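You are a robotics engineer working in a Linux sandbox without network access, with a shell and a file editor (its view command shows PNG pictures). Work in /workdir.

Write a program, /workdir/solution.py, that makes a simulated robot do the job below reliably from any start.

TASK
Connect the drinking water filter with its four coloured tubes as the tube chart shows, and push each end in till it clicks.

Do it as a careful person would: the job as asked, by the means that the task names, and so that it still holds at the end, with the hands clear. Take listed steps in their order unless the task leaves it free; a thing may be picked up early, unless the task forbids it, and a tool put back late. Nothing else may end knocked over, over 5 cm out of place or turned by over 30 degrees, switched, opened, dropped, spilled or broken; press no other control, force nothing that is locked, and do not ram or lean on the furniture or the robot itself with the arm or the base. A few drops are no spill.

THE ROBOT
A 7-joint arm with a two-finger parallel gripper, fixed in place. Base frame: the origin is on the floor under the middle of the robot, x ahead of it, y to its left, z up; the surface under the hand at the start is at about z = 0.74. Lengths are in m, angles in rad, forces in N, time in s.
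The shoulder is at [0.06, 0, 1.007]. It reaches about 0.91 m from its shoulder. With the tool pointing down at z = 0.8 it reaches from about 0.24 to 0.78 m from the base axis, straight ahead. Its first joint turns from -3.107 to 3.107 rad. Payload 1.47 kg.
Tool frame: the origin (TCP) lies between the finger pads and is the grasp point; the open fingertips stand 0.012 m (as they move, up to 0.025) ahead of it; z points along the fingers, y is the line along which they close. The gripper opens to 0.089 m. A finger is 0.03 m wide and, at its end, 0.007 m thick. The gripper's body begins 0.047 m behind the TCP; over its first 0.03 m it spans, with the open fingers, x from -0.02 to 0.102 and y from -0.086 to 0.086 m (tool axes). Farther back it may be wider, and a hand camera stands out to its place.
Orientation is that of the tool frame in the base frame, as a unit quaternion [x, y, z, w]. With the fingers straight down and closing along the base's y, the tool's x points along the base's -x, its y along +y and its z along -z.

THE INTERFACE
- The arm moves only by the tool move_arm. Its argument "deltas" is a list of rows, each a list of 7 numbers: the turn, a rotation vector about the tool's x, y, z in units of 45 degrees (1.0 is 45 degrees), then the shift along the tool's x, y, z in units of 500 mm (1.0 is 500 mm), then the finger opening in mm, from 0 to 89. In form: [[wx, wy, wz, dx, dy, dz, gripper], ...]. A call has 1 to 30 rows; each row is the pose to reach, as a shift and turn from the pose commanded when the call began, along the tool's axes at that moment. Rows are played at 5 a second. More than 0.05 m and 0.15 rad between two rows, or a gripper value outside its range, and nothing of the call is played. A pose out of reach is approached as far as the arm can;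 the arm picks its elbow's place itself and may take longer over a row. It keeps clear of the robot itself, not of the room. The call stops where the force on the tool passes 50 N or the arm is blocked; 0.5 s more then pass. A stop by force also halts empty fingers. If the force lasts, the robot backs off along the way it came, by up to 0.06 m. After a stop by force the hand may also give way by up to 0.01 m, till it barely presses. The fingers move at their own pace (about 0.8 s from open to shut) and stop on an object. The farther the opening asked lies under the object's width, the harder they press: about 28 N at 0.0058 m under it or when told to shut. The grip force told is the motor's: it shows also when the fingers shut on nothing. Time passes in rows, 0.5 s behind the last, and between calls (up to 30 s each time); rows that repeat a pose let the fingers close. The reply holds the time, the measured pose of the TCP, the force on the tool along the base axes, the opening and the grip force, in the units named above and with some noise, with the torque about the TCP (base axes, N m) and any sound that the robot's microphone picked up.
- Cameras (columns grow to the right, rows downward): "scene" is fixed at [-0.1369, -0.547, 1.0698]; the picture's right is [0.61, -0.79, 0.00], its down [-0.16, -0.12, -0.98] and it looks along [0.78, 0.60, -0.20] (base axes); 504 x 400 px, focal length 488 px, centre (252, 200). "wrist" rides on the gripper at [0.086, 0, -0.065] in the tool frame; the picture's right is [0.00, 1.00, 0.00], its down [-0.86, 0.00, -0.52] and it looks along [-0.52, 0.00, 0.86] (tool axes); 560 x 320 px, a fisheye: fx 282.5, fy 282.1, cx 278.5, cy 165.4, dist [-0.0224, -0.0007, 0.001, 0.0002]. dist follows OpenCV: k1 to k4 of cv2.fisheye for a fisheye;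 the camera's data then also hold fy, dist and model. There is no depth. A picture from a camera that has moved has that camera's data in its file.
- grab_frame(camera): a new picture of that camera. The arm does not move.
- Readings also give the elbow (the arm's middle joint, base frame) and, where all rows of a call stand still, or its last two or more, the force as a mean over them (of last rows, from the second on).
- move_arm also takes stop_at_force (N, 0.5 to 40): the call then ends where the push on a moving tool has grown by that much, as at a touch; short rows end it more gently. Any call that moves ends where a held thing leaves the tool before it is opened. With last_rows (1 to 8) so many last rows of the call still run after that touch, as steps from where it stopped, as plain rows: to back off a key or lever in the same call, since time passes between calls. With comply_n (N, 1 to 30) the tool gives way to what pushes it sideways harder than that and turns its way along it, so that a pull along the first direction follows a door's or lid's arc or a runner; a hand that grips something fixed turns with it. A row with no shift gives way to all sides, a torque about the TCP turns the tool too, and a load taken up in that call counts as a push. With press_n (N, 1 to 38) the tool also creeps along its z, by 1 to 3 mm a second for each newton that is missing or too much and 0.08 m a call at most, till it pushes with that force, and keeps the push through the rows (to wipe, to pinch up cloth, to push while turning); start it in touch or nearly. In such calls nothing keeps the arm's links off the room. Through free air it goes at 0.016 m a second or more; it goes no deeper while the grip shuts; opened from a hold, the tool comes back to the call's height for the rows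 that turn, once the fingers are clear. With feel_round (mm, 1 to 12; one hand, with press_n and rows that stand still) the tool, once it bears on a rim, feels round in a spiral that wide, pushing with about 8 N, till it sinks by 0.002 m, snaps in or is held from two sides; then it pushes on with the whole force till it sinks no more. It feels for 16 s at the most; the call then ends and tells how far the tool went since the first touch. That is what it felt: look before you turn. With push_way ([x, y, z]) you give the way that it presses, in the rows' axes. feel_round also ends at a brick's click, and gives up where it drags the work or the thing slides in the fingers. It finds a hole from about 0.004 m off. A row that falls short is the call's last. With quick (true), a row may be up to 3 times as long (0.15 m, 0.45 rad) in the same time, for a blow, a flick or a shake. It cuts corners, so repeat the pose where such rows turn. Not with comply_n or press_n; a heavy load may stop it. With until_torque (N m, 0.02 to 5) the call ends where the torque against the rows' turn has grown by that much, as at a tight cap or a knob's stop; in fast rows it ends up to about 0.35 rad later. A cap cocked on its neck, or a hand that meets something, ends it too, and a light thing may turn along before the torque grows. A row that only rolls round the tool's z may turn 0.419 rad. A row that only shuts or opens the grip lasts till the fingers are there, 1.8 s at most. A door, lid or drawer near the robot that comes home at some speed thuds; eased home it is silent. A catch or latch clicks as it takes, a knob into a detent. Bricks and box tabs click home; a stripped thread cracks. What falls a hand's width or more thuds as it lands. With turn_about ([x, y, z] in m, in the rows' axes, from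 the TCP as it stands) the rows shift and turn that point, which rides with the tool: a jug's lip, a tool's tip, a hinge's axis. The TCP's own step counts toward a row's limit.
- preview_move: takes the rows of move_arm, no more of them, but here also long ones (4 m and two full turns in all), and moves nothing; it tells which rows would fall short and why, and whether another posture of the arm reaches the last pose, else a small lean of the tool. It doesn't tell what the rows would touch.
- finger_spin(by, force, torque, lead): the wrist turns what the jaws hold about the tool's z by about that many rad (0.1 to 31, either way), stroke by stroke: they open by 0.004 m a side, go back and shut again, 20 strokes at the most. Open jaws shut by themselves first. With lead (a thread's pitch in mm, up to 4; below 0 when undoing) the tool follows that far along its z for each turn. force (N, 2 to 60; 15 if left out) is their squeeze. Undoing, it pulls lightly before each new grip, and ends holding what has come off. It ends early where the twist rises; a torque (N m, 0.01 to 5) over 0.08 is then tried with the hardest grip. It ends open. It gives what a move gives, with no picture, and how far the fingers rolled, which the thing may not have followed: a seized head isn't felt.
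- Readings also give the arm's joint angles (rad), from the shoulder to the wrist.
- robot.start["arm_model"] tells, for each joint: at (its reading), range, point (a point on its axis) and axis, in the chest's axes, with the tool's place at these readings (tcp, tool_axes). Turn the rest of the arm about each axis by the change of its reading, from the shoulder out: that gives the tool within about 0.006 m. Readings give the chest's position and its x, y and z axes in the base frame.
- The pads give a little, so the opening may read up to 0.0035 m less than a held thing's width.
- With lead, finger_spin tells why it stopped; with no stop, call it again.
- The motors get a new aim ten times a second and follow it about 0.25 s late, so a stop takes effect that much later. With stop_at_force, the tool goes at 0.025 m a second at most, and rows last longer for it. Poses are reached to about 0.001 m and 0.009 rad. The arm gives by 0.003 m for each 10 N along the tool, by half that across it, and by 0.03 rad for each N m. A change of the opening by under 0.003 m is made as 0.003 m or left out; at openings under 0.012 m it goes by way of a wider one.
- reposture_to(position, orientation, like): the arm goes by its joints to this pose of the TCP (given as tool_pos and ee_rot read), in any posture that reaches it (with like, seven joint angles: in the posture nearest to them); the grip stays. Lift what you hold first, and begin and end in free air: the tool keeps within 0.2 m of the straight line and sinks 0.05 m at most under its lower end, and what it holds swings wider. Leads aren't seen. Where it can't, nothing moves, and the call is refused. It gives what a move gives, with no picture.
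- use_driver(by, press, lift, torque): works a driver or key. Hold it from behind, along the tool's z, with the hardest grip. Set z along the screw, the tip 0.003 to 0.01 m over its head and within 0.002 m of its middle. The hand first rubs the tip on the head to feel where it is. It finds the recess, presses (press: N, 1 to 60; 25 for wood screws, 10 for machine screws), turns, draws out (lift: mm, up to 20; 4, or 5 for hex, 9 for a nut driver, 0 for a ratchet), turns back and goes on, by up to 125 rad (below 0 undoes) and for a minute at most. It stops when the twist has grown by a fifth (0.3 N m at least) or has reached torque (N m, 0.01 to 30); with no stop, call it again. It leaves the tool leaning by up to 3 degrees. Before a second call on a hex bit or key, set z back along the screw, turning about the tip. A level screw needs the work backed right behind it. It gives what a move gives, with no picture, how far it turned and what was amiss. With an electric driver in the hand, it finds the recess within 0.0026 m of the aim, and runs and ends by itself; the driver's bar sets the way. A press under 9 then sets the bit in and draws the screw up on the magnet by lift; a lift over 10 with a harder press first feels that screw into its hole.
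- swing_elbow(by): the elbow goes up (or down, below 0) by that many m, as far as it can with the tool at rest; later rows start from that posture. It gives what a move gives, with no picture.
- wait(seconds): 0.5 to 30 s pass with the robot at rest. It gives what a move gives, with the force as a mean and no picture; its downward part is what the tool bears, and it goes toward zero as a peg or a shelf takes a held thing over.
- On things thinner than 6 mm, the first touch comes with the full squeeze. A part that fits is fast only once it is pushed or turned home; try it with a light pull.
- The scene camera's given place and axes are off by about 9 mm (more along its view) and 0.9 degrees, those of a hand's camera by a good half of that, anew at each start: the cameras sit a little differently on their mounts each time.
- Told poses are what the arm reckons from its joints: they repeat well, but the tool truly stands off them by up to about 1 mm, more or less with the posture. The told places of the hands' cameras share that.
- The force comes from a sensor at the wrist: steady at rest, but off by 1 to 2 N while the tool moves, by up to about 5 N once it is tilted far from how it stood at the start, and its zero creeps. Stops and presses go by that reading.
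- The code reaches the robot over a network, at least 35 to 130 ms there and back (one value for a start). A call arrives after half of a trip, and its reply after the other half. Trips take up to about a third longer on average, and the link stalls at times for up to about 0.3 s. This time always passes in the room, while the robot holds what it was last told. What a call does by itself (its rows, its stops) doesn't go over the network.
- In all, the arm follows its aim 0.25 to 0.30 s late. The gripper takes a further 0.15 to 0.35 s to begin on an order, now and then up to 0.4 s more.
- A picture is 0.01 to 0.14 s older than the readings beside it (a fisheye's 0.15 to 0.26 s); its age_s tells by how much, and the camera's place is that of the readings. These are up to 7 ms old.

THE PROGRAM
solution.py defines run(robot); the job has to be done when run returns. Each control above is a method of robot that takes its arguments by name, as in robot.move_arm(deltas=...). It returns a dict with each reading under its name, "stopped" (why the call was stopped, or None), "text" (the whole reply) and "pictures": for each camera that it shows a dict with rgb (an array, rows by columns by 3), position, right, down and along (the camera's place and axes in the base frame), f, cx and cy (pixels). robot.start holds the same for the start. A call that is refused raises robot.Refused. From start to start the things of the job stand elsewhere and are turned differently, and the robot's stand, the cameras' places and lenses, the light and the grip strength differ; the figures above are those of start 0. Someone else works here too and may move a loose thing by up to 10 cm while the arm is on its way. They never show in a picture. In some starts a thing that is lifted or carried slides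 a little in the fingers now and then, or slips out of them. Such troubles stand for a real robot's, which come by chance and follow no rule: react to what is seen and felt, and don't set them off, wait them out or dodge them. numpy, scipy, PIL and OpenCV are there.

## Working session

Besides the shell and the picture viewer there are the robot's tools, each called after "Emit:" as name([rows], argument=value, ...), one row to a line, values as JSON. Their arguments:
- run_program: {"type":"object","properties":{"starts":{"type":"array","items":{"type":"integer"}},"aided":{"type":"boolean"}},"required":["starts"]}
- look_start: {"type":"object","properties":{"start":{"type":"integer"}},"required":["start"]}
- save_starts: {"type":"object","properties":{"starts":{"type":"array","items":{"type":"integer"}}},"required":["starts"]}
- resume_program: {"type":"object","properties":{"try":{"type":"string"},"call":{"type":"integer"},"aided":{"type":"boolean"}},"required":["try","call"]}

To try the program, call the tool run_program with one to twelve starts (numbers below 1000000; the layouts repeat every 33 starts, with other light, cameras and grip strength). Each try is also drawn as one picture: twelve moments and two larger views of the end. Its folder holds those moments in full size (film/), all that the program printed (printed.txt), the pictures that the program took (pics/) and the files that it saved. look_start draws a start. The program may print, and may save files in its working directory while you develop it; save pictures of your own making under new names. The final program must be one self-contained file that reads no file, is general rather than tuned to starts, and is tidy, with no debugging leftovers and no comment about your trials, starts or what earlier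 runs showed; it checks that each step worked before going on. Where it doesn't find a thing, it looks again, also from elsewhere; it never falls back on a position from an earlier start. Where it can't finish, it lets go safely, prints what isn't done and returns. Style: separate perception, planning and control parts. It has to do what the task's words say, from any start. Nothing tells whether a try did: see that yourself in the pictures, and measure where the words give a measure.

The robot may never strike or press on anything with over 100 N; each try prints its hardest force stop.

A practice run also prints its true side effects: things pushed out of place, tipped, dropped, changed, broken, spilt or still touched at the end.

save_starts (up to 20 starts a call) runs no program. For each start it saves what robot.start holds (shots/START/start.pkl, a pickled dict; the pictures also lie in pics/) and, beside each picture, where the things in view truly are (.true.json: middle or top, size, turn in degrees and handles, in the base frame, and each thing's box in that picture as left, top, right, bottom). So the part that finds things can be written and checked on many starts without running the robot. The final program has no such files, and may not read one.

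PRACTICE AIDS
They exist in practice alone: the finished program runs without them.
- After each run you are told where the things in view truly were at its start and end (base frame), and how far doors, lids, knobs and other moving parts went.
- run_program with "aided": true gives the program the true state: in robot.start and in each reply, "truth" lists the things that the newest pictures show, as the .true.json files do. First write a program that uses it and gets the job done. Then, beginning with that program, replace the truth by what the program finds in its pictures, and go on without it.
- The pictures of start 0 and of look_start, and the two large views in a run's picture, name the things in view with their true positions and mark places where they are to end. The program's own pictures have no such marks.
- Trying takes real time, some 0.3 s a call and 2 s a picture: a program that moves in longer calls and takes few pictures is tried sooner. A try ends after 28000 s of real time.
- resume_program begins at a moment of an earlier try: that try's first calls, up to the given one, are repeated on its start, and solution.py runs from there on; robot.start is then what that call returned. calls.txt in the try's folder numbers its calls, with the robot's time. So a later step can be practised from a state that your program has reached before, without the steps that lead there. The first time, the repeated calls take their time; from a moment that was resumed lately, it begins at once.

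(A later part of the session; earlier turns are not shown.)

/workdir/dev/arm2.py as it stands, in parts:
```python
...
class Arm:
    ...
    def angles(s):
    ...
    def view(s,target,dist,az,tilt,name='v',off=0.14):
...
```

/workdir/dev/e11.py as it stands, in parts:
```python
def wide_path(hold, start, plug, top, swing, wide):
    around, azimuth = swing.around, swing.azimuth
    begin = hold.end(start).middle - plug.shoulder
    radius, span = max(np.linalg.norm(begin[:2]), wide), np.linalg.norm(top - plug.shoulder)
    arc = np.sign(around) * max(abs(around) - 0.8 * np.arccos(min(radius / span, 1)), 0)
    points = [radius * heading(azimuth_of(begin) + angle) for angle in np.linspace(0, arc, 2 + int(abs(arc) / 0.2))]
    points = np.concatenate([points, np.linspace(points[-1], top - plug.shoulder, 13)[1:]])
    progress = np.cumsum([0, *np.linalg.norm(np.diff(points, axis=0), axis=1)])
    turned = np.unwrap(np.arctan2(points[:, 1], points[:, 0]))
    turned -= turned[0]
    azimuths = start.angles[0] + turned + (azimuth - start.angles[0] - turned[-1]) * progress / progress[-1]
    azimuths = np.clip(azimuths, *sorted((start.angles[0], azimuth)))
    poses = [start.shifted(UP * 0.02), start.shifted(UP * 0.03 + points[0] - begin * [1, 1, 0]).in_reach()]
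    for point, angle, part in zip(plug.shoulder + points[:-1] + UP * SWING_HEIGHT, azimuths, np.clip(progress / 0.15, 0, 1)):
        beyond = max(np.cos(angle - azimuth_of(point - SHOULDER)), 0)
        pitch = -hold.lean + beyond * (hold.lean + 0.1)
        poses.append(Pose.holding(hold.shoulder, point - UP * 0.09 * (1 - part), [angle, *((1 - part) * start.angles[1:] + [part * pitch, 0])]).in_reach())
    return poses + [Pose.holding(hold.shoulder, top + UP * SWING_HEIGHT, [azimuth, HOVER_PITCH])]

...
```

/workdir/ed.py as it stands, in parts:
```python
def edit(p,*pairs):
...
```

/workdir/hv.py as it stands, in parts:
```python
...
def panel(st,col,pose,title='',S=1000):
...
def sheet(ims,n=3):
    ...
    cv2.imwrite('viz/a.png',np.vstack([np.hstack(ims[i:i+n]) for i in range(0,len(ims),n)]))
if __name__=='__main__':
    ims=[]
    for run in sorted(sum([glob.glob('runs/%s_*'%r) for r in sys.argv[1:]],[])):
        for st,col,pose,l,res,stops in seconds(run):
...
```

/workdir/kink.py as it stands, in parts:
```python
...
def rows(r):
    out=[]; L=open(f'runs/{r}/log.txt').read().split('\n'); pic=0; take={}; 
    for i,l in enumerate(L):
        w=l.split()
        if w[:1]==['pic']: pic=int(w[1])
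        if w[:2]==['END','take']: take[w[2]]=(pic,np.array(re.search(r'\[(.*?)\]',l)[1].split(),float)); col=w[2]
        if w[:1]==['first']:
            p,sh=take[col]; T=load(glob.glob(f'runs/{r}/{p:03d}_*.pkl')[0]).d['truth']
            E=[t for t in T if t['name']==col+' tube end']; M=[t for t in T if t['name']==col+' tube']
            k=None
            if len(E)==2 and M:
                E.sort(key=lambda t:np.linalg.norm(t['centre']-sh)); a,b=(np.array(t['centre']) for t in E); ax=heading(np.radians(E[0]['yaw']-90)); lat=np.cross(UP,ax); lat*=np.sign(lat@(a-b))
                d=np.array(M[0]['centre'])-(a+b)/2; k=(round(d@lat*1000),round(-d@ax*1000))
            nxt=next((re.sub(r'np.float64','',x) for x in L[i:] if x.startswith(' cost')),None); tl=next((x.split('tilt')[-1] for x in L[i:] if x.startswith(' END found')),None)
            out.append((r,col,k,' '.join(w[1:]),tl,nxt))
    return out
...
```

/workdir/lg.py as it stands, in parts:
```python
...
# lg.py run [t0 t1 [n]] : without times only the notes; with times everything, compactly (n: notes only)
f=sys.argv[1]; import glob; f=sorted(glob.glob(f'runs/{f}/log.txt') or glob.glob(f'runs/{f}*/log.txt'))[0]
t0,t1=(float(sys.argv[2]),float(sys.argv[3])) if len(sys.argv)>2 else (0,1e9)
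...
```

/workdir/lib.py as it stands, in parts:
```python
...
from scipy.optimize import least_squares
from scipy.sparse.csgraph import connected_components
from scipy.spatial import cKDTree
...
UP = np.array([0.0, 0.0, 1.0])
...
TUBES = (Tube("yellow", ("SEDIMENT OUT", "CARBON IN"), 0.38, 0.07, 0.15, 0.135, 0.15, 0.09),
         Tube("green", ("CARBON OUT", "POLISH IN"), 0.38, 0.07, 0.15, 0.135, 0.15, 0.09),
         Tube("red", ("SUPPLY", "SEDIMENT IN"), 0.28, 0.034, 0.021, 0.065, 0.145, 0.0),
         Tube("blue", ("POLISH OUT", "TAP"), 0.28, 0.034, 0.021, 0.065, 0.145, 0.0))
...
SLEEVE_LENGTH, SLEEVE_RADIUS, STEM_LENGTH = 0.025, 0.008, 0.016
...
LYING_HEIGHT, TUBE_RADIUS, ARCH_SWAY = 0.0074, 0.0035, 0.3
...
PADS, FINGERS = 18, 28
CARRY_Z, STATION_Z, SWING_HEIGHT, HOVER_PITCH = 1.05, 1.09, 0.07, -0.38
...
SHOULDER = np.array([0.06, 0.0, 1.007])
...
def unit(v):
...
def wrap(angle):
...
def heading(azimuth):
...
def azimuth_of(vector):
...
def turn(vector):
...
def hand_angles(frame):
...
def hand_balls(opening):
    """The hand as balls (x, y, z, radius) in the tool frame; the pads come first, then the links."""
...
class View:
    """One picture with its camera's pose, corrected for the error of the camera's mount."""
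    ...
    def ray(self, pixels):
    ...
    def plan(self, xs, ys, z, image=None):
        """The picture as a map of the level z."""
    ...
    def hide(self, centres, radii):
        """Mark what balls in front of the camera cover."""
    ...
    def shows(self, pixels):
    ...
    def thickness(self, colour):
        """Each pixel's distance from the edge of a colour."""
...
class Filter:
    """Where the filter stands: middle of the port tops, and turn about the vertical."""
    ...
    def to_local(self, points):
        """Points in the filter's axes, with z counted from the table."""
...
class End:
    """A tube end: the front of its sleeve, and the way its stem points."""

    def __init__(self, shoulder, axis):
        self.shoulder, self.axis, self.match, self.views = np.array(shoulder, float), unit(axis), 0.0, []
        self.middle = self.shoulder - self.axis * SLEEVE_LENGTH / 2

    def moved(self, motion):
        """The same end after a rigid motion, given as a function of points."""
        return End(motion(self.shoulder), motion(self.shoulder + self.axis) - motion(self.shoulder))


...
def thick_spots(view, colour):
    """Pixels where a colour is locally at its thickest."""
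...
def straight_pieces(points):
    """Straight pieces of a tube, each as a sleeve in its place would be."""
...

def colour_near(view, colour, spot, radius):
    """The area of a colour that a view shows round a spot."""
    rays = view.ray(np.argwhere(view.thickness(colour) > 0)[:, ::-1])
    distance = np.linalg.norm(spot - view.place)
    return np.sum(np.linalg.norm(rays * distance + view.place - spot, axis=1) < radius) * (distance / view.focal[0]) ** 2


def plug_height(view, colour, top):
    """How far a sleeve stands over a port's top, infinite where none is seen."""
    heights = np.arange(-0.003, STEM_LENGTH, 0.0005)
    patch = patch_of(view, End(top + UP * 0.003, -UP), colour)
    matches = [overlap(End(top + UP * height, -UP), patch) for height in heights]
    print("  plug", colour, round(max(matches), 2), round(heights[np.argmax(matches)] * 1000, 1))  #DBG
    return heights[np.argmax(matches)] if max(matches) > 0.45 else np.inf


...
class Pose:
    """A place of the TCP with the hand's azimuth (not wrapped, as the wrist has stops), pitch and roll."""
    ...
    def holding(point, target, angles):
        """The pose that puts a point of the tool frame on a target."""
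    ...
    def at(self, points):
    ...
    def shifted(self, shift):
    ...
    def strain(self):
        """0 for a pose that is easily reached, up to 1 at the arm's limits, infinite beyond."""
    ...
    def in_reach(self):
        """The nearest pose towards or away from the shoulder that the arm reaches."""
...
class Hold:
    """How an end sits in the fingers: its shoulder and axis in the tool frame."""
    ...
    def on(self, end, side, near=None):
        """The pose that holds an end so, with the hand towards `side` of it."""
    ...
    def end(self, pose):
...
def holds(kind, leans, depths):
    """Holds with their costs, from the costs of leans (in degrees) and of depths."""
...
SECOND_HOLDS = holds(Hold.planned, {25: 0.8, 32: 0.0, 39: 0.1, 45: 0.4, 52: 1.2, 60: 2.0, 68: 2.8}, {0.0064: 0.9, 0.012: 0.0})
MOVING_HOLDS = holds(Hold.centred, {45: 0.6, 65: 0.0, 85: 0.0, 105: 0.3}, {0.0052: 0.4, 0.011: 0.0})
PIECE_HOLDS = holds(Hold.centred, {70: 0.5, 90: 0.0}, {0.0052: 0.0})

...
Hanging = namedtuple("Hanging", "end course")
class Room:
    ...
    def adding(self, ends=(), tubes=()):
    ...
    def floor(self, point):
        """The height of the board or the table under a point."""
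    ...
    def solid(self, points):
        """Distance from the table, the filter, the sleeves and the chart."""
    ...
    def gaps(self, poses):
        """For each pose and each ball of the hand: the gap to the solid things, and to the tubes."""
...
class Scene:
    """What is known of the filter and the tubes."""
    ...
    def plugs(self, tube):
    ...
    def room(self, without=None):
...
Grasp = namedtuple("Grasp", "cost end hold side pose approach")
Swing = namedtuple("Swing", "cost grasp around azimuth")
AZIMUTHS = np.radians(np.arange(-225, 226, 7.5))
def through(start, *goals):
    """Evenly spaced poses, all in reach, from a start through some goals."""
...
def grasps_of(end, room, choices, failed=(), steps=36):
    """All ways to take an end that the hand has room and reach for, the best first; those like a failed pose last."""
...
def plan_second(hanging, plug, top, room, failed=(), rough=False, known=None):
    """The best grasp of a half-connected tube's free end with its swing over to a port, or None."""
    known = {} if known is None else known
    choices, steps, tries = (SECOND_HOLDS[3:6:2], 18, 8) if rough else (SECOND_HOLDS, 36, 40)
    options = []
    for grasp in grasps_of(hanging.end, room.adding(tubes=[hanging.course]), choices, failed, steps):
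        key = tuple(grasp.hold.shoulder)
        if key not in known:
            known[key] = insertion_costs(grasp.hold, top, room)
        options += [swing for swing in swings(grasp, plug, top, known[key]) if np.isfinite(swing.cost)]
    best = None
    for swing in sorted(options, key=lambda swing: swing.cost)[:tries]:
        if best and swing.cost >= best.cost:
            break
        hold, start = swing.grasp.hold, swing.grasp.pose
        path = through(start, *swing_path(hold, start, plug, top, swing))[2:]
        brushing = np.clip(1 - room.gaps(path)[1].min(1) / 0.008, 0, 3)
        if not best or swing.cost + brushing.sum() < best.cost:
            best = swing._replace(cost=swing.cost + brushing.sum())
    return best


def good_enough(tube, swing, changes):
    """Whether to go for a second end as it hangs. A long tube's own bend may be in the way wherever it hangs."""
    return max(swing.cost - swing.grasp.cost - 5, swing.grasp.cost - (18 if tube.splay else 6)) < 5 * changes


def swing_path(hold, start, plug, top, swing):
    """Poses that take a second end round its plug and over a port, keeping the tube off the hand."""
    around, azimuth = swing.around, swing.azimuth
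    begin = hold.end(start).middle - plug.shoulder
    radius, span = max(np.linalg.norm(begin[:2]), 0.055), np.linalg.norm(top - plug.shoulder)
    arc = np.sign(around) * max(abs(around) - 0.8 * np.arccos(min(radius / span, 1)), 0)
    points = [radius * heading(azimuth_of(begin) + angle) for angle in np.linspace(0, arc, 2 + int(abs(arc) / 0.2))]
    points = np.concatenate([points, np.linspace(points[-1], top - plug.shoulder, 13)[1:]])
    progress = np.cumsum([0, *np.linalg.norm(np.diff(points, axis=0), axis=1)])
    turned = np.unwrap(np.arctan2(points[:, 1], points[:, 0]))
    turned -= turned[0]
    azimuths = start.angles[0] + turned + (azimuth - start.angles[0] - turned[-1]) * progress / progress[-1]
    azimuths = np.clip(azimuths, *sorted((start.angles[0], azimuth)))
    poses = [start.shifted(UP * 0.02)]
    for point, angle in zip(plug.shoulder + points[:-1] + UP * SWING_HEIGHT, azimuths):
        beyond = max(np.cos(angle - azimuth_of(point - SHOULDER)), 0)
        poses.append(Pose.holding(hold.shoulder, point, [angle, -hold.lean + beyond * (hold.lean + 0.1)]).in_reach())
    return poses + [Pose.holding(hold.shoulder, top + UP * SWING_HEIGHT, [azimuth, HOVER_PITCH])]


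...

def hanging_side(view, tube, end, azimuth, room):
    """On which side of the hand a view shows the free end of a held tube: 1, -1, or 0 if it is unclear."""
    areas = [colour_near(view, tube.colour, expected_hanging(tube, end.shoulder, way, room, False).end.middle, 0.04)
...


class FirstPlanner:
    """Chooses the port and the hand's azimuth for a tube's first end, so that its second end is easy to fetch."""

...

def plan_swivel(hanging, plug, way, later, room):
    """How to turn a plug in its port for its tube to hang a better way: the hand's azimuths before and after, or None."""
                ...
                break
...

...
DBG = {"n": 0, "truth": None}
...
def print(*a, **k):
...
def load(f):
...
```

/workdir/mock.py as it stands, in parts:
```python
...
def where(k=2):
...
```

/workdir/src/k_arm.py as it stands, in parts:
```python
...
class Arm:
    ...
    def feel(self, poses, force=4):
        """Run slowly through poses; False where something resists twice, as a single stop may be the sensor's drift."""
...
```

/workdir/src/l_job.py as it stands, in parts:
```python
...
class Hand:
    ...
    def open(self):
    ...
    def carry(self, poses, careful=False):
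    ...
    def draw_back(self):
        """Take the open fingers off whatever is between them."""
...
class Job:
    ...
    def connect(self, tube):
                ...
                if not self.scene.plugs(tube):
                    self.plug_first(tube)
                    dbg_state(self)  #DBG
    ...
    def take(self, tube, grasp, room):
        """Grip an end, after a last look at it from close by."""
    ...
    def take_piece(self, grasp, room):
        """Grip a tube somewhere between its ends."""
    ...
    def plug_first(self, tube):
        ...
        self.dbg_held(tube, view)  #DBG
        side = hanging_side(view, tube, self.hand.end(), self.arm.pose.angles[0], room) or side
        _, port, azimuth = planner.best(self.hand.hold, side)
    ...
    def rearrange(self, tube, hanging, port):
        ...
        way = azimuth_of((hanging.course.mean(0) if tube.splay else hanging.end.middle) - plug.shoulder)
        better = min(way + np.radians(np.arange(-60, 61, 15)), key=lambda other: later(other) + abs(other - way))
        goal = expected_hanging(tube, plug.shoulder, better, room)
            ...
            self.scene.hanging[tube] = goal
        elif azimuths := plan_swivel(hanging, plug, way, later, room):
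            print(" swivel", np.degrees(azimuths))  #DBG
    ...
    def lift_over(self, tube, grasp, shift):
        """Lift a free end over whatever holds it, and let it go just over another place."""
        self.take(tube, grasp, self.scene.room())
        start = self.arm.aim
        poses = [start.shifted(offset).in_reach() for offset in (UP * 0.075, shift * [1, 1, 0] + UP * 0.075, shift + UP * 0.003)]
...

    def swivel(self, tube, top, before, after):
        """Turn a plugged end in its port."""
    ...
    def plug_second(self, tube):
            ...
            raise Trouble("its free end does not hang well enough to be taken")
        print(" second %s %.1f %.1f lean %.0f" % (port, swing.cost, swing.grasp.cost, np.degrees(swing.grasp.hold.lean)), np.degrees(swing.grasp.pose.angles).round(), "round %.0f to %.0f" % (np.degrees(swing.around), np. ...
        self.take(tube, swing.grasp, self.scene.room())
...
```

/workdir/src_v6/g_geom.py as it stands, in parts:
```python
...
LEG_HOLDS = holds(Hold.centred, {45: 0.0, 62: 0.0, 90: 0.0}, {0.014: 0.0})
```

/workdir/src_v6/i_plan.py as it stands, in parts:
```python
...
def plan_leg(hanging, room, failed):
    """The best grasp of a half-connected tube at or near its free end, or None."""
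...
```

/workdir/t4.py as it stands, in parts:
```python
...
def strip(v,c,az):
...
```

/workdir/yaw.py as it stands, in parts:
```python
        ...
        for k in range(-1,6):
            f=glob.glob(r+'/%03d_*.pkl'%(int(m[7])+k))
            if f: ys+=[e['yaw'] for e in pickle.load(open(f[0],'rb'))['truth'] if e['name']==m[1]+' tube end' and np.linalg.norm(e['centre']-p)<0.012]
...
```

View /workdir/viz/a.png

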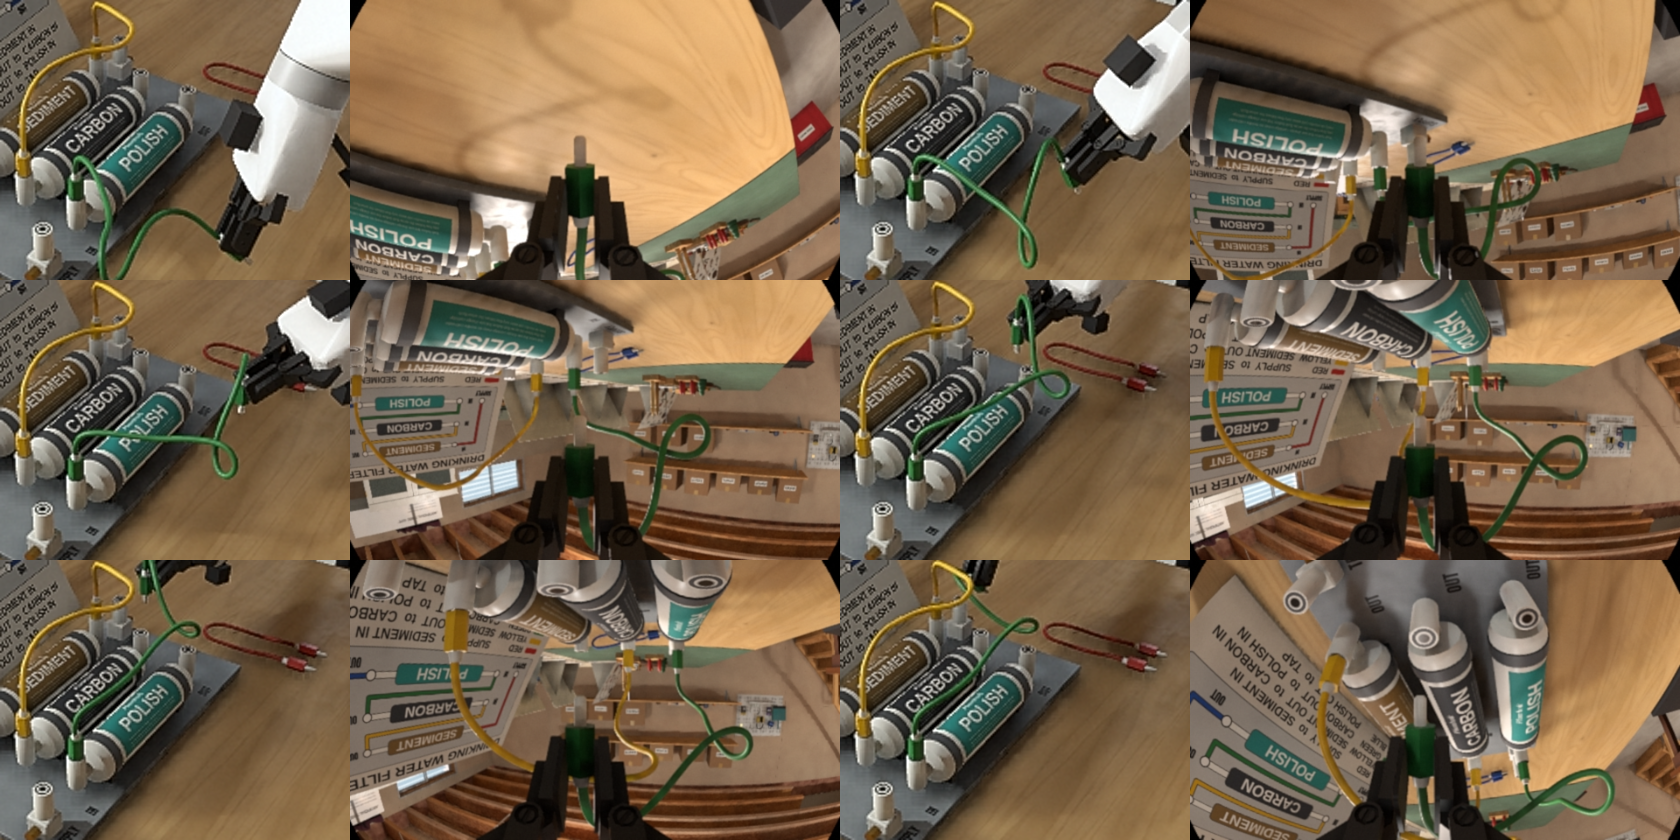

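```bash
cd /workdir && grep "t=" runs/026_start20/log.txt | tail -3 | cut -c1-190; python lg.py 024_start25 233 330 | cut -c1-150 | grep -v "pic\|END"; cat > hg.py <<'E'
import pickle,sys,re,glob,numpy as np
from lib import *
def cases(runs,name='plug_first'):
  for run in sorted(sum([glob.glob('runs/%s_*'%r) for r in runs],[])):
    L=open(run+'/log.txt').read().split('\n')
    for i,l in enumerate(L):
        if l.strip().startswith('pic') and l.split()[2]==name:
            n=int(l.split()[1]); m=re.match(r' END held (\w+) m0.00 \[(.*?)\] az\+90 (\S+) tilt (\S+)',L[i+1])
            if not m: continue
            d=pickle.load(open(glob.glob(run+'/%03d_*.pkl'%n)[0],'rb')); col=m[1]; sh=np.array(m[2].split(),float)
            a,t=np.radians(float(m[3])-90),np.radians(float(m[4])); held=End(sh,np.sin(t)*heading(a)-np.cos(t)*UP)
            T=[t for t in d['truth'] if t['name']==col+' tube end' and np.linalg.norm(t['centre']-sh)>0.02]
            side=next((int(x.split()[-1]) for x in L[i:i+6] if x.startswith(' first')),None)
            yield run,n,d,col,held,(T[0] if T else None),side
if __name__=='__main__':
    R={}
    for run,n,d,col,held,T,side in cases(sys.argv[1:]):
        az=hand_angles(d['R'])[0]
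        if T is None: R.setdefault(col in('green','yellow'),[]).append('%s%s:unseen'%(run[7:].replace('_start','.'),col[0])); continue
        v=np.array(T['centre'])-held.shoulder
        R.setdefault(col in('green','yellow'),[]).append('%s%s:%d/%d/%d'%(run[7:].replace('_start','.'),col[0],-side*np.degrees(wrap(azimuth_of(v)-az)),np.hypot(*v[:2])*1000,-v[2]*1000))
    for k in R: print('long' if k else 'short',' '.join(R[k]))
E
python hg.py 023 024
```

```text
   t=362.0 [ 0.5029 -0.1008  0.9132] [-108  -64    0] err [ 0.9  0.4 -0.5] F [-1.2, -0.7, 1.0] T [-0.14, -0.02, -0.11] w 0.0148 q [ 1.4 -0.7 -1.9  2.1  0.5  1.1  1.1] el 1.22
   t=369.3 [ 0.5737 -0.1386  0.913 ] [-105  -64    0] err [ 0.3  0.2 -0.7] F [-1.4, -0.8, 1.1] T [-0.16, -0.03, -0.11] w 0.0148 q [ 1.7 -0.9 -2.1  1.7  0.3  1.2  1.2] el 1.17
   t=375.0 [ 0.5903 -0.1211  0.9212] [-105  -22    0] err [ 0.7 -0.4  0. ] F [-1.1, -0.1, -0.1] T [0.01, -0.12, -0.04] w 0.0148 q [ 2.  -0.5 -2.2  1.8 -0.   1.   1.5] el 1.25
 t=233.0 [0.5435 -0.3753 0.8327] [-135 33 0] err [0.3 -0.2 -0.2] F [-1.9, 0.0, -2.6] w 0.0313 q [-0.4 0.8 -0.1 1.4 -0.5 1.2 2.1] el 1.18
 move [((2.1), 105, ([-181., -15., 0.]), ([0.491, -0.4 , 0.77])), None]
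 t=239.9 [0.4908 -0.4 0.8098] [-181 -15 0] err [-0. -0. -0.4] F [0.8, 0.5, 1.2] w 0.0313 q [-0.9 0.5 0.1 1.9 0.2 0.5 2.2] el 1.24
 t=242.5 [0.4909 -0.4004 0.7695] [-181 -15 0] err [-0.2 -0.2 -0.5] F [1.1, 0.3, 1.6] w 0.0313 q [-0.9 0.6 0.1 1.9 0.3 0.5 2.1] el 1.22
 t=244.9 [0.4909 -0.4004 0.7694] [-181 -15 0] err [-0.2 -0.2 -0.6] F [0.8, 0.3, 1.4] w 0.0153 q [-0.9 0.6 0.1 1.9 0.3 0.5 2.1] el 1.22
 t=246.0 [0.4908 -0.4002 0.7745] [-181 -15 0] err [-0.3 -0. -0.5] F [0.6, 0.3, 1.2] w 0.0153 q [-0.9 0.6 0.1 1.9 0.3 0.5 2.1] el 1.23
 drag 5
 t=262.9 [0.413 -0.4277 1.0695] [-181 0 0] err [0.1 0.2 -0.5] F [0.1, 0.1, 0.2] w 0.0153 q [-1. 0.3 0.1 1.4 -0. 1.5 2.3] el 1.28
 lay [0.3607 0.0211 0.7472] [0.3399 -0.1778 0.7472]
 t=266.3 [0.3623 0.0336 1.07] [-96 0 0] err [0.4 1.1 -0.] F [0.3, 0.4, 0.4] w 0.0153 q [-0.4 -0.7 0.4 2.3 0.2 1.5 1.5] el 1.27
 t=270.6 [0.3408 -0.1716 0.7903] [-96 -15 0] err [0.3 0.4 0.8] F [0.0, 0.5, 1.4] w 0.015 q [-0.6 -0. -0.1 2.6 0.4 0.7 0.7] el 1.30
 t=272.8 [0.3408 -0.1714 0.7714] [-96 -15 0] err [0.3 0.6 0.4] F [0.3, 0.4, 1.4] w 0.015 q [-0.6 0.1 -0.1 2.6 0.4 0.6 0.7] el 1.30
 t=274.6 [0.3399 -0.1719 0.7707] [-96 -15 0] err [-0.6 0.1 -0.3] F [0.3, 0.0, 1.3] w 0.0303 q [-0.6 0.1 -0.1 2.6 0.4 0.6 0.7] el 1.30
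 t=275.7 [0.3397 -0.1722 0.831] [-96 -15 0] err [-0.8 -0.2 -0.] F [0.2, 0.2, 1.3] w 0.0303 q [-0.6 -0.1 -0.1 2.6 0.3 0.8 0.8] el 1.30
 t=277.2 [0.3392 -0.1692 0.8573] [-105 -12 0] err [0.2 -0.2 0.4] F [0.1, 0.2, 1.2] w 0.0303 q [-0.6 -0.3 -0.1 2.6 0.2 0.8 1.] el 1.30
 t=279.8 [0.36 -0.0912 0.833] [-105 33 0] err [0. -0.3 0.1] F [-1.7, -0.2, -2.2] w 0.0303 q [-0.7 -0.2 0.7 2.7 -0.6 0.9 2.3] el 1.30
 move [((2.0), 65, ([-88., 14., 20.]), ([0.463, -0.092, 0.775])), None]
 t=285.2 [0.4608 -0.0901 0.815] [-88 14 20] err [0. 0. 0.1] F [0.1, 0.2, 0.8] w 0.0303 q [-0.9 -0. 0.6 2.7 -1. 0.1 2.2] el 1.30
 t=287.8 [0.4633 -0.0925 0.7754] [-89 14 20] err [0.5 -0.6 0.] F [-0.1, 0.4, 0.7] w 0.0303 q [-0.9 0.2 0.5 2.6 -1.6 0.2 2.7] el 1.29
 t=289.9 [0.4636 -0.0925 0.7759] [-89 14 20] err [0.8 -0.6 0.5] F [1.5, 0.7, 3.1] w 0.0156 q [-0.9 0.2 0.5 2.6 -1.6 0.2 2.7] el 1.29
 t=290.9 [0.463 -0.0921 0.78] [-89 14 20] err [0.2 -0.2 -0.4] F [-0.1, 0.3, 0.6] w 0.0156 q [-0.9 0.2 0.5 2.6 -1.6 0.2 2.7] el 1.29
 drag 0
 t=304.3 [0.4619 -0.0281 1.081] [-89 0 0] err [0.2 -0.1 -0.] F [0.1, 0.3, -0.1] w 0.0156 q [-0.5 -0.3 0.4 2. 0.1 1.4 1.4] el 1.30
 lay [0.2942 -0.3741 0.7472] [0.3151 -0.1752 0.7472]
 t=310.3 [0.2934 -0.3846 1.0812] [84 0 0] err [0.2 -0.2 0.2] F [0.1, -0.2, 0.1] w 0.0156 q [-0. -0.2 -0.9 1.8 -0.1 1.4 -2.4] el 1.30
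 t=313.8 [0.3123 -0.1976 0.7907] [84 25 0] err [-0.4 -0.1 -0.3] F [-0.1, -0.2, 1.7] w 0.0156 q [0.1 0.1 -0.9 2.5 0.5 0.9 -2.7] el 1.29
 t=315.4 [0.3129 -0.1976 0.7755] [84 25 0] err [0.2 -0.1 3.] F [-0.3, -0.2, 2.5] w 0.0156 q [0.1 0.2 -0.9 2.5 0.6 0.9 -2.8] el 1.29 stopped in row 4: 
 t=317.3 [0.3129 -0.1976 0.7755] [84 25 0] err [0. 0. 0.] F [0.0, 0.0, 1.6] w 0.0313 q [0.1 0.2 -0.9 2.5 0.6 0.9 -2.8] el 1.29
 t=318.3 [0.3128 -0.1971 0.8353] [84 25 0] err [-0.1 0.5 -0.2] F [-0.1, 0.2, 1.7] w 0.0313 q [0.1 -0.1 -1. 2.5 0.3 1. -2.5] el 1.30
 t=320.9 [0.3431 -0.2211 1.0904] [84 0 0] err [-0.6 0.5 0.4] F [0.2, 0.2, 0.6] w 0.0313 q [-0. -0.5 -0.5 2.1 -0.2 1.5 -1.9] el 1.29
 reposture
 t=322.6 [0.3001 -0.2681 1.09] [75 0 0] err [-0.2 -0.1 0.] F [-0.1, 0.1, 0.3] w 0.0313 q [-0.8 -0.4 -0. 2.1 -0. 1.5 -2.1] el 1.30
 t=325.1 [0.295 -0.262 0.8328] [75 33 0] err [-0. 0.1 -0.1] F [-0.1, 0.1, 2.0] w 0.0313 q [-0.8 0.2 -0.3 2.3 0.5 1.2 -2.7] el 1.29
 t=327.7 [0.3159 -0.1848 0.8569] [75 -12 0] err [-0.1 -0.8 0.] F [-0.3, 0.4, -0.5] w 0.0313 q [-0.7 -0.4 0.2 2.8 -0.2 0.7 -1.7] el 1.30
 plan 5.9 1.0 lean 39 [45. 51. 0.] 1
long 3.11y:139/91/159 3.11g:141/89/154 3.15y:138/94/173 3.15g:144/94/165 3.16y:117/83/190 3.16g:69/49/135 3.17y:145/94/166 3.17g:144/92/165 3.18y:163/91/145 3.18g:135/90/172 3.20y:147/83/275 3.20g:103/61/161 3.22y:134/64/119 3.22g:147/87/179 3.26y:143/93/168 3.26g:110/73/180 3.27y:125/70/123 3.27g:95/66/213 3.28y:102/59/147 3.28g:158/96/153 3.30y:151/107/195 3.30g:135/85/151 3.7y:145/98/178 3.7g:-143/66/106 4.15y:138/94/175 4.15g:146/88/150 4.16y:118/84/192 4.16g:107/53/149 4.19y:141/88/161 4.19g:156/96/153 4.20y:145/94/195 4.20g:104/61/160 4.21y:160/89/137 4.21g:149/102/185 4.23y:142/81/137 4.23g:142/89/156 4.24y:142/90/161 4.24g:160/95/156 4.25y:154/83/129 4.25g:-164/96/357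 4.27y:107/74/140 4.27g:100/67/209 4.28y:101/59/148 4.28g:158/96/152 4.31y:168/89/135 4.31g:104/67/178 4.7y:142/96/175 4.7g:-147/68/109
short 3.11r:134/43/25 3.11b:139/51/33 3.16r:140/55/34 3.16b:132/45/27 3.17r:132/46/27 3.17b:155/35/20 3.18r:137/51/32 3.18b:134/49/30 3.20r:131/47/27 3.20b:130/46/28 3.22r:144/60/46 3.22b:133/47/28 3.26r:144/60/46 3.26b:131/47/29 3.27r:140/51/33 3.27b:139/54/35 3.28r:122/41/21 3.28b:120/84/65 3.30r:138/53/33 3.30b:151/24/36 4.15r:135/45/25 4.15b:146/56/38 4.16r:132/48/27 4.16b:134/45/26 4.19r:132/46/27 4.19b:-169/41/46 4.20r:139/51/35 4.20b:131/50/11 4.21r:132/46/26 4.21b:132/46/25 4.23r:144/59/44 4.23b:132/46/27 4.24r:133/46/26 4.24b:145/59/44 4.25r:147/45/26 4.25b:144/59/44 4.27r:139/52/33 4.27b:138/53/34 4.28r:132/47/27 4.28b:139/52/33 4.31r:133/47/26 4.31b:132/47/26 4.7r:132/47/27
```

```bash
cd /workdir && cat > st.py <<'E'
import pickle,numpy as np
from lib import *
def load(run,k):
    s=pickle.load(open('runs/%s/state%02d.pk'%(run,k),'rb')); sc=Scene(Filter(s['pose'])); sc.plugged=s['plugged']
    T={t.colour:t for t in TUBES}
    sc.hanging={T[c]:Hanging(End(a,b),p) for c,(a,b,p) in s['hanging'].items()}
    return sc,T
E
grep -n "STATE\| cost" runs/024_start25/log.txt | sed -n 5,12p; python - <<'E'
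from st import *
for run,k in (('024_start25',6),('024_start25',8),('024_start7',6),('024_start20',10)):
    sc,T=load(run,k); t=T['green']; h=sc.hanging[t]; room=sc.room(without=t)
    print(run,k,sc.filter.to_local(h.end.middle).round(3),h.end.axis.round(2),room.solid(h.end.middle))
    for name,H in (('mov',MOVING_HOLDS),('sec',SECOND_HOLDS)):
        g=grasps_of(h.end,room.adding(tubes=[h.course]),H); print(name,len(g),g and (g[0].cost,np.degrees(g[0].pose.angles).round()))
    best=[]
    top=unit(np.cross(np.cross(h.end.axis,UP+[1e-4,0,0]),h.end.axis))
    for (hold,c) in MOVING_HOLDS+SECOND_HOLDS:
        for a in np.arange(36)*2*np.pi/36:
            side=turn(h.end.axis*a)@top; p=hold.on(h.end,side)
            if p.frame[2,2]>-0.45: continue
            so,_=room.gaps([p]); best.append((min(so[0,:PADS].min()-0.002,so[0,PADS:].min()-0.003),so[0,:PADS].min(),so[0,PADS:].min(),np.degrees(hold.lean),*np.degrees(p.angles),p.strain()))
    best.sort(reverse=True); print(np.array(best[:3]).round(4))
E
```

```text
197: STATE 4 call None
339: STATE 5 call None
358: cost None
359: STATE 6 call None
388: cost None
389: STATE 7 call None
413: cost None
414: STATE 8 call None
024_start25 6 [-0.129  0.088  0.011] [-0.41 -0.91 -0.08] 0.010714976965955024
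mov 0 []
sec 0 []
[[  -0.0008    0.0012    0.005    65.     -122.9485   18.7344   21.0903    0.    ]
 [  -0.0016    0.0004    0.009    85.     -115.879    -0.0223   19.924     0.    ]
 [  -0.0016    0.0004    0.0039   68.     -121.8263   15.9322   20.7558    0.    ]]
024_start25 8 [-0.12   0.057  0.008] [ 0.   -1.   -0.01] 0.007662201237644689
mov 0 []
sec 0 []
[[  -0.0041   -0.0021   -0.0011   45.     -108.5359   40.9745   26.9265    0.    ]
 [  -0.0044   -0.0024    0.0009   65.      -98.8706   22.7025   21.7536    0.    ]
 [  -0.0052   -0.0032   -0.0012   85.      -91.5706    3.9922   20.0434    0.    ]]
024_start7 6 [-0.021  0.137  0.038] [ 0.53  0.01 -0.85] 0.013361011427082932
mov 0 []
sec 0 []
[[ -0.0046  -0.0026   0.0007  65.      34.6267 -43.8449 -43.5617      inf]
 [ -0.0046  -0.0026   0.0007  68.      31.6516 -45.9812 -45.6628      inf]
 [ -0.0046  -0.0026   0.0006  60.      39.1322 -40.13   -40.5452      inf]]
024_start20 10 [-0.103  0.065  0.039] [ 0.14  0.55 -0.82] 0.00453958247460402
mov 0 []
sec 0 []
[[  0.0017   0.0037   0.0067  45.     142.4266 -40.6793 -47.4748   0.527 ]
 [ -0.0011   0.0009   0.0119  32.     161.3023 -36.9306 -41.8495   0.3902]
 [ -0.0011   0.0009   0.0113  25.     166.7795 -31.5876 -38.7612   0.3395]]
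```

```bash
cd /workdir && cat > hs.py <<'E'
from hg import *
def view_of(d):
    v=View(d['pic'],d['mount'],d['cast']); pose=Pose(d['p'],hand_angles(d['R'])); f=hand_balls(d['w'])[:FINGERS]; v.hide(pose.at(f[:,:3]),f[:,3]); return v,pose
def new(view,tube,end,pose):
    drops=np.arange(0.0,tube.drop+0.06,0.005)
    out=[]
    uv=thick_spots(view,tube.colour); uv=uv[view.shows(uv)]
    th=view.thickness(tube.colour)[uv[:,1],uv[:,0]]+0.5
    res=np.zeros(2)
    for radius in (0.0033,SLEEVE_RADIUS):
        pts=view.place+view.ray(uv)*(radius*view.focal[0]/th)[:,None]-end.shoulder
        lat=pts@pose.frame[:,1]; fore=pts@heading(pose.angles[0])
        ok=(np.abs(lat)>0.015)&(np.abs(lat)<0.11)&(fore>-0.13)&(fore<0.05)&(pts[:,2]<0.04)&(pts[:,2]>-tube.drop-0.08)
        res+=[(ok&(lat>0)).sum(),(ok&(lat<0)).sum()]
    return res
bad=0;n=0
for run,k,d,col,held,T,side in cases(sys.argv[1:]):
    if T is None: continue
    v,pose=view_of(d); tube=[t for t in TUBES if t.colour==col][0]
    lat=(np.array(T['centre'])-held.shoulder)@pose.frame[:,1]
    r=new(v,tube,held,pose); s=int(np.sign(r[0]-r[1])) if r.max()>2*r.min()+8 else 0; n+=1
    if s!=np.sign(lat) or side!=np.sign(lat): print(run[5:],k,col,'lat %.0f'%(lat*1000),'old',side,'new',r)
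print(n)
E
python hs.py 017 020 023 024
```

```text
017_start10 92 red lat 34 old 1 new [12.  3.]
017_start20 67 blue lat -7 old -1 new [0. 0.]
017_start22 73 blue lat -31 old -1 new [0. 4.]
017_start26 54 red lat 33 old 1 new [8. 0.]
017_start7 26 green lat -35 old 1 new [ 2. 75.]
020_start0 49 green lat 8 old 1 new [3. 3.]
020_start0 112 blue lat -32 old -1 new [0. 8.]
020_start10 40 red lat 34 old 1 new [9. 3.]
020_start13 46 blue lat -33 old -1 new [0. 8.]
020_start15 51 green lat 11 old -1 new [8. 0.]
020_start16 56 red lat -35 old -1 new [26. 13.]
020_start16 71 blue lat -33 old -1 new [0. 6.]
020_start20 66 blue lat -10 old -1 new [0. 0.]
020_start27 51 red lat -34 old -1 new [0. 6.]
020_start30 46 blue lat 12 old 1 new [0. 0.]
023_start17 67 blue lat -15 old -1 new [0. 2.]
023_start28 59 green lat -36 old -1 new [2. 3.]
023_start28 76 red lat -35 old -1 new [ 7. 17.]
023_start30 55 blue lat 12 old 1 new [0. 0.]
023_start7 24 green lat -39 old 1 new [  3. 108.]
024_start16 61 blue lat -33 old -1 new [0. 8.]
024_start19 77 blue lat 8 old -1 new [0. 0.]
024_start20 89 blue lat -37 old -1 new [0. 4.]
024_start24 27 green lat -32 old -1 new [0. 5.]
024_start25 30 green lat -25 old 1 new [ 0. 21.]
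024_start28 26 green lat -37 old -1 new [2. 9.]
024_start28 57 blue lat -34 old -1 new [0. 6.]
024_start7 24 green lat -36 old 1 new [ 4. 80.]
024_start7 130 red lat -35 old -1 new [20. 25.]
184
```

```bash
cd /workdir && python - <<'E'
import re
s=open('hs.py').read()
s=s.replace("uv=thick_spots(view,tube.colour); uv=uv[view.shows(uv)]","T=view.thickness(tube.colour); uv=np.argwhere((T>=2.5)&(T>cv2.dilate(T,np.ones((3,3)))-0.6))[:,::-1]; uv=uv[view.shows(uv)]")
s=s.replace("res+=[(ok&(lat>0)).sum(),(ok&(lat<0)).sum()]","w=radius/th*1000; res+=[w[ok&(lat>0)].sum(),w[ok&(lat<0)].sum()]")
s=s.replace("r.max()>2*r.min()+8","r.max()>2*r.min()+10").replace("'new',r)","'new',r.round())")
open('hs.py','w').write(s)
E
python hs.py 017 020 023 024
```

```text
017_start20 67 blue lat -7 old -1 new [0. 1.]
017_start7 26 green lat -35 old 1 new [  2. 168.]
020_start0 49 green lat 8 old 1 new [15.  6.]
020_start15 51 green lat 11 old -1 new [12.  0.]
020_start16 56 red lat -35 old -1 new [53. 39.]
020_start20 66 blue lat -10 old -1 new [0. 1.]
023_start30 55 blue lat 12 old 1 new [7. 0.]
023_start7 24 green lat -39 old 1 new [  3. 211.]
024_start19 77 blue lat 8 old -1 new [0. 0.]
024_start25 30 green lat -25 old 1 new [ 0. 28.]
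024_start31 24 green lat -65 old -1 new [ 96. 167.]
024_start7 24 green lat -36 old 1 new [  4. 179.]
024_start7 130 red lat -35 old -1 new [44. 63.]
184
```

```bash
cd /workdir && cp -r src src_v7 && cat ed.py && python - <<'E'
from ed import edit
edit('a_head',("import connected_components","import connected_components, dijkstra"))
edit('e_ends',(("def colour_near(","def plug_height("),'''def distances_along(course, origin):
    """How far each point of a traced tube is from its end near `origin`, measured along the tube."""
    gaps = cdist(course, course)
    return dijkstra(np.where(gaps < 0.012, gaps, 3 * gaps), indices=np.linalg.norm(course - origin, axis=1).argmin())


def hanging_side(view, tube, end, pose):
    """On which side of the hand a held tube hangs: 1 for the tool's +y, -1, or 0 if it is unclear.

    How thick the colour looks tells how far off it is, be it a tube or a sleeve.
    """
    thickness = view.thickness(tube.colour)
    middles = np.argwhere((thickness >= 2.5) & (thickness > cv2.dilate(thickness, np.ones((3, 3))) - 0.6))[:, ::-1]
    middles = middles[view.shows(middles)]
    lengths = np.zeros(2)
    for radius in (TUBE_RADIUS, SLEEVE_RADIUS):
        sizes = radius / (thickness[middles[:, 1], middles[:, 0]] + 0.5)
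        points = view.place + view.ray(middles) * view.focal[0] * sizes[:, None] - end.shoulder
        aside, ahead, up = points @ pose.frame[:, 1], points @ heading(pose.angles[0]), points[:, 2]
        near = (np.abs(aside) < 0.11) & (ahead > -0.13) & (ahead < 0.05) & (up > -tube.drop - 0.08) & (up < 0.04)
        lengths += [sizes[near & (side * aside > 0.015)].sum() for side in (1, -1)]
    print(" areas", np.round(lengths * 1e3))  #DBG
    return int(np.sign(lengths[0] - lengths[1])) if lengths.max() > 1.6 * lengths.min() + 0.008 else 0


'''))
edit('g_geom',("PIECE_HOLDS =","LEG_HOLDS = holds(Hold.centred, {45: 0.0, 62: 0.0, 90: 0.0}, {0.014: 0.0, 0.008: 0.6, 0.0035: 1.5})\nPIECE_HOLDS ="))
edit('i_plan',
("cost grasp around azimuth\")","cost grasp around azimuth wide\", defaults=[0.0])"),
(("def hanging_side(","class FirstPlanner"),""),
(("    best = None\n    for swing in sorted(options","def good_enough"),'''    folded = not rough and hanging.end.axis[2] > -0.8 and np.linalg.norm(top - plug.shoulder) > 0.2
    best = None
    for swing in sorted(options, key=lambda swing: swing.cost)[:tries]:
        if best and swing.cost >= best.cost:
            break
        for wide, extra in ((0.19, 0.0), (0.16, 0.5), (0.0, 2.5)) if folded else ((0.0, 0.0),):
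            cost = swing.cost + extra + swing_cost(swing._replace(wide=wide), plug, top, room)
            if not best or cost < best.cost:
                best = swing._replace(cost=cost, wide=wide)
    return best


def swing_cost(swing, plug, top, room):
    """How much a swing brushes other tubes; a wide one, which begins low, may also meet the filter or strain the arm."""
    hold, start = swing.grasp.hold, swing.grasp.pose
    path = through(start, *swing_path(hold, start, plug, top, swing))[2:]
    solid, soft = room.gaps(path)
    cost = np.clip(1 - soft.min(1) / 0.008, 0, 3).sum()
    if swing.wide:
        ends = np.array([pose.at([hold.shoulder + hold.axis * along for along in (-0.02, 0.0, STEM_LENGTH)]) for pose in path])
        cost += 1000 * max(0.012 - min(solid.min(), room.solid(ends).min() - 0.005), 0) + max(min(pose.strain(), 5) for pose in path)
    return cost


'''),
('''    """Poses that take a second end round its plug and over a port, keeping the tube off the hand."""''',
'''    """Poses that take a second end round its plug and over a port, keeping the tube off the hand.

    A wide swing first draws a folded tube out, as it would coil if its end were raised next to the plug.
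    """'''),
("max(np.linalg.norm(begin[:2]), 0.055)","max(np.linalg.norm(begin[:2]), 0.055, swing.wide)"),
(("    poses = [start.shifted(UP * 0.02)]\n","    return poses + [Pose.holding(hold.shoulder, top + UP * SWING"),'''    low = hold.end(start).shoulder[2] + 0.03 - top[2] - SWING_HEIGHT
    parts = np.clip(progress / 0.15, 0, 1) if swing.wide else np.ones(len(points))
    poses = [start.shifted(UP * 0.02)]
    for point, angle, part in zip(plug.shoulder + points[:-1] + UP * SWING_HEIGHT, azimuths, parts):
        beyond = max(np.cos(angle - azimuth_of(point - SHOULDER)), 0)
        tilts = part * np.array([-hold.lean + beyond * (hold.lean + 0.1), 0.0]) + (1 - part) * start.angles[1:]
        poses.append(Pose.holding(hold.shoulder, point + UP * low * (1 - part), [angle, *tilts]).in_reach())
'''),
("def plan_swivel(",'''def plan_leg(hanging, plug, room, failed):
    """The best grasp for moving a half-connected tube: by its free end, or else by the tube near it. None if there is none."""
    end, course = hanging
    grasps = grasps_of(end, room.adding(tubes=[course]), MOVING_HOLDS + SECOND_HOLDS, failed)[:1]
    leg = course[distances_along(course, end.middle) < np.minimum(distances_along(course, plug.middle), 0.14)]
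    for piece in straight_pieces(leg):
        rest = course[np.linalg.norm(course - piece.middle, axis=1) > 0.025]
        grasps += [grasp._replace(cost=grasp.cost + 4 + 20 * np.linalg.norm(piece.middle - end.middle))
                   for grasp in grasps_of(piece, room.adding([end], [rest]), LEG_HOLDS, failed, 18)[:1]]
    return min(grasps, key=lambda grasp: grasp.cost, default=None)


def shift_path(start, shift):
    """Poses that lift what is held over the ports and set it down `shift` away."""
    return through(start, *[start.shifted(offset).in_reach() for offset in (UP * 0.085, shift * [1, 1, 0] + UP * 0.085, shift)])


def plan_shift(grasp, end, plug, later, room):
    """The shift that sets a free end on the open table where it is easy to fetch, or None."""
    lowest = min(end.shoulder[2] + STEM_LENGTH * end.axis[2], end.middle[2] - LYING_HEIGHT)
    plans = [(25.0, None)]
    for radius, way in itertools.product((0.11, 0.14, 0.17), np.radians(np.arange(0, 360, 15))):
        place = plug.shoulder + radius * heading(way)
        shift = np.append((place - end.middle)[:2], room.filter.table_z + 0.004 - lowest)
        if room.floor(place - 0.04 * heading(way)) == room.filter.table_z and np.linalg.norm(shift[:2]) > 0.03:
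            solid, soft = room.gaps(shift_path(grasp.pose, shift)[2:-1])
            if solid.min() > 0.005:
                plans.append((later(way) + 40 * np.linalg.norm(shift) + np.clip(1 - soft.min() / 0.008, 0, 3), shift))
    return min(plans, key=lambda plan: plan[0])[1]


def plan_swivel('''))
edit('l_job',
("hanging_side(view, tube, self.hand.end(), self.arm.pose.angles[0], room)","hanging_side(view, tube, self.hand.end(), self.arm.pose)"),
(("        better = min(way","        elif azimuths :="),'''        grasp = plan_leg(hanging, plug, room, self.failed) if tube.splay else None
        shift = plan_shift(grasp, hanging.end, plug, later, room) if grasp and grasp.cost < 18 else None
        print(" rearrange way %.0f later %.1f" % (np.degrees(way), later(way)), shift, grasp and (round(grasp.cost, 1), grasp.end is hanging.end, np.degrees(grasp.pose.angles).round()))  #DBG
        if shift is not None:
            self.lift_over(tube, grasp, shift)
'''),
(('''        self.take(tube, grasp, self.scene.room())
        start = self.arm.aim''',"    def swivel("),'''        end, course = self.scene.hanging[tube]
        if grasp.end is end:
            self.take(tube, grasp, self.scene.room())
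        else:
            self.take_piece(grasp, self.scene.room())
        path = shift_path(self.arm.aim, shift)
        self.hand.carry(path[:-1], careful=True)
        self.arm.feel(path[-1:] * 2, 3)
        self.hand.draw_back()
        nearness = np.clip(1 - distances_along(course, end.middle) / tube.length, 0, 1)
        self.scene.hanging[tube] = Hanging(End(end.shoulder + shift, end.axis), course + nearness[:, None] * shift)

'''),
('''"round %.0f to %.0f" % (np.degrees(swing.around), np.degrees(swing.azimuth)))''','''"round %.0f to %.0f" % (np.degrees(swing.around), np.degrees(swing.azimuth)), "wide", swing.wide)'''))
E
sh mklib.sh; cat > rr.py <<'E'
from st import *
import time,sys,hv
ims=[]
for a in sys.argv[1:]:
    run,k,c=a.split(','); k=int(k)
    sc,T=load(run,k); t=[t for t in TUBES if t.colour[0]==c][0]; h=sc.hanging[t]; room=sc.room(without=t); (plug,)=sc.plugs(t)
    first,port=sorted(t.ports,key=lambda p:p not in sc.plugged); t0=time.time()
    sw=plan_second(h,plug,sc.filter.port(port),room); t1=time.time()
    later=functools.partial(FirstPlanner(t,room).second_cost,first)
    g=plan_leg(h,plug,room,[]); sh=g and plan_shift(g,h.end,plug,later,room)
    print(a,sc.filter.to_local(h.end.middle).round(3),'swing',sw and (round(sw.cost,1),round(sw.grasp.cost,1),sw.wide,round(np.degrees(sw.around))),'leg',g and (round(g.cost,1),g.end is h.end,(g.end.middle-h.end.middle).round(3),np.degrees(g.pose.angles).round()),sh if sh is None else sh.round(3),'%.1f %.1f'%(t1-t0,time.time()-t1))
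    if g and g.end is not h.end: ims.append(hv.panel('runs/%s/state%02d.pk'%(run,k),t.colour,g.pose,a))
if ims: hv.sheet(ims)
E
python rr.py 024_start25,6,g 024_start25,8,g 024_start25,20,g 024_start7,6,g 024_start7,8,g 024_start20,6,g 024_start20,8,g 024_start20,10,g 024_start20,11,g 024_start20,13,g 024_start28,3,y 024_start16,6,g 024_start27,6,g 023_start22,3,y 2>&1 | sed 's/np.float64//g;s/array//g'
```

```text
def edit(p,*pairs):
    p='src/'+p+'.py' if '.' not in p else p
    s=open(p).read()
    for a,b in pairs:
        if isinstance(a,tuple):
            i=s.index(a[0]); j=s.index(a[1],i) if a[1] else len(s); s=s[:i]+b+s[j:]
        else:
            assert s.count(a)==1,(p,a,s.count(a)); s=s.replace(a,b)
    open(p,'w').write(s)
024_start25,6,g [-0.129  0.088  0.011] swing None leg ((7.0), False, ([0.064, 0.056, 0.125]), ([-96.,  26.,  -0.])) [-0.045  0.003  0.001] 0.1 1.8
024_start25,8,g [-0.12   0.057  0.008] swing None leg ((6.5), False, ([-0.003,  0.076,  0.08 ]), ([99., 62.,  0.])) [-0.041  0.008  0.003] 0.0 1.7
024_start25,20,g [-0.124  0.014  0.007] swing None leg ((6.8), False, ([-0.021,  0.064,  0.004]), ([-68.,  -0.,  -0.])) [-0.032  0.05   0.004] 0.0 1.9
024_start7,6,g [-0.021  0.137  0.038] swing None leg ((6.0), False, ([-0.004,  0.002,  0.05 ]), ([166., -32.,  41.])) [-0.147 -0.066 -0.01 ] 0.1 2.2
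024_start7,8,g [-0.023  0.134  0.039] swing None leg ((6.3), False, ([-0.025,  0.027,  0.073]), ([177., -26.,  28.])) [-0.145 -0.063 -0.01 ] 0.1 2.3
024_start20,6,g [-0.148  0.13   0.018] swing ((9.3), (5.4), 0.0, 110) leg ((2.1), True, ([0., 0., 0.]), ([-148.,   -9.,  -17.])) [-0.034 -0.002  0.002] 0.5 2.1
024_start20,8,g [-0.116  0.092  0.022] swing ((15.3), (10.5), 0.19, 69) leg ((5.9), False, ([ 0.01 , -0.029,  0.053]), ([-29., -32.,  22.])) [-0.063  0.006  0.004] 0.4 2.0
024_start20,10,g [-0.103  0.065  0.039] swing None leg ((5.7), False, ([-0.016, -0.025,  0.053]), ([-25., -32.,  12.])) [-0.066  0.006 -0.012] 0.1 2.1
024_start20,11,g [-0.115  0.084  0.038] swing ((14.6), (7.6), 0.0, 62) leg ((5.4), False, ([-0.021, -0.016,  0.034]), ([-13., -18.,  21.])) [-0.065  0.013 -0.012] 0.7 2.0
024_start20,13,g [-0.109  0.098  0.035] swing None leg ((5.5), False, ([-0.042, -0.016,  0.056]), ([123.,  38.,   0.])) [-0.071 -0.    -0.012] 0.1 2.1
024_start28,3,y [0.021 0.231 0.012] swing ((16.5), (12.7), 0.0, -153) leg ((8.2), False, ([-0.045,  0.007,  0.059]), ([104.,   2., -58.])) [0.006 0.032 0.002] 0.4 0.7
024_start16,6,g [-0.13   0.107  0.017] swing ((11.0), (9.6), 0.19, 89) leg ((4.7), True, ([0., 0., 0.]), ([172.,  -6.,  46.])) [-0.048 -0.011  0.003] 0.2 1.7
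024_start27,6,g [-0.115  0.089  0.029] swing ((11.6), (8.7), 0.0, 66) leg ((5.4), False, ([-0.013,  0.007,  0.03 ]), ([ -3.,   4., -18.])) [-0.049 -0.022  0.003] 0.3 2.4
023_start22,3,y [0.033 0.222 0.019] swing ((11.0), (7.3), 0.0, -145) leg ((1.6), True, ([0., 0., 0.]), ([ 79., -35., -19.])) [-0.001  0.04   0.003] 0.2 0.5
```

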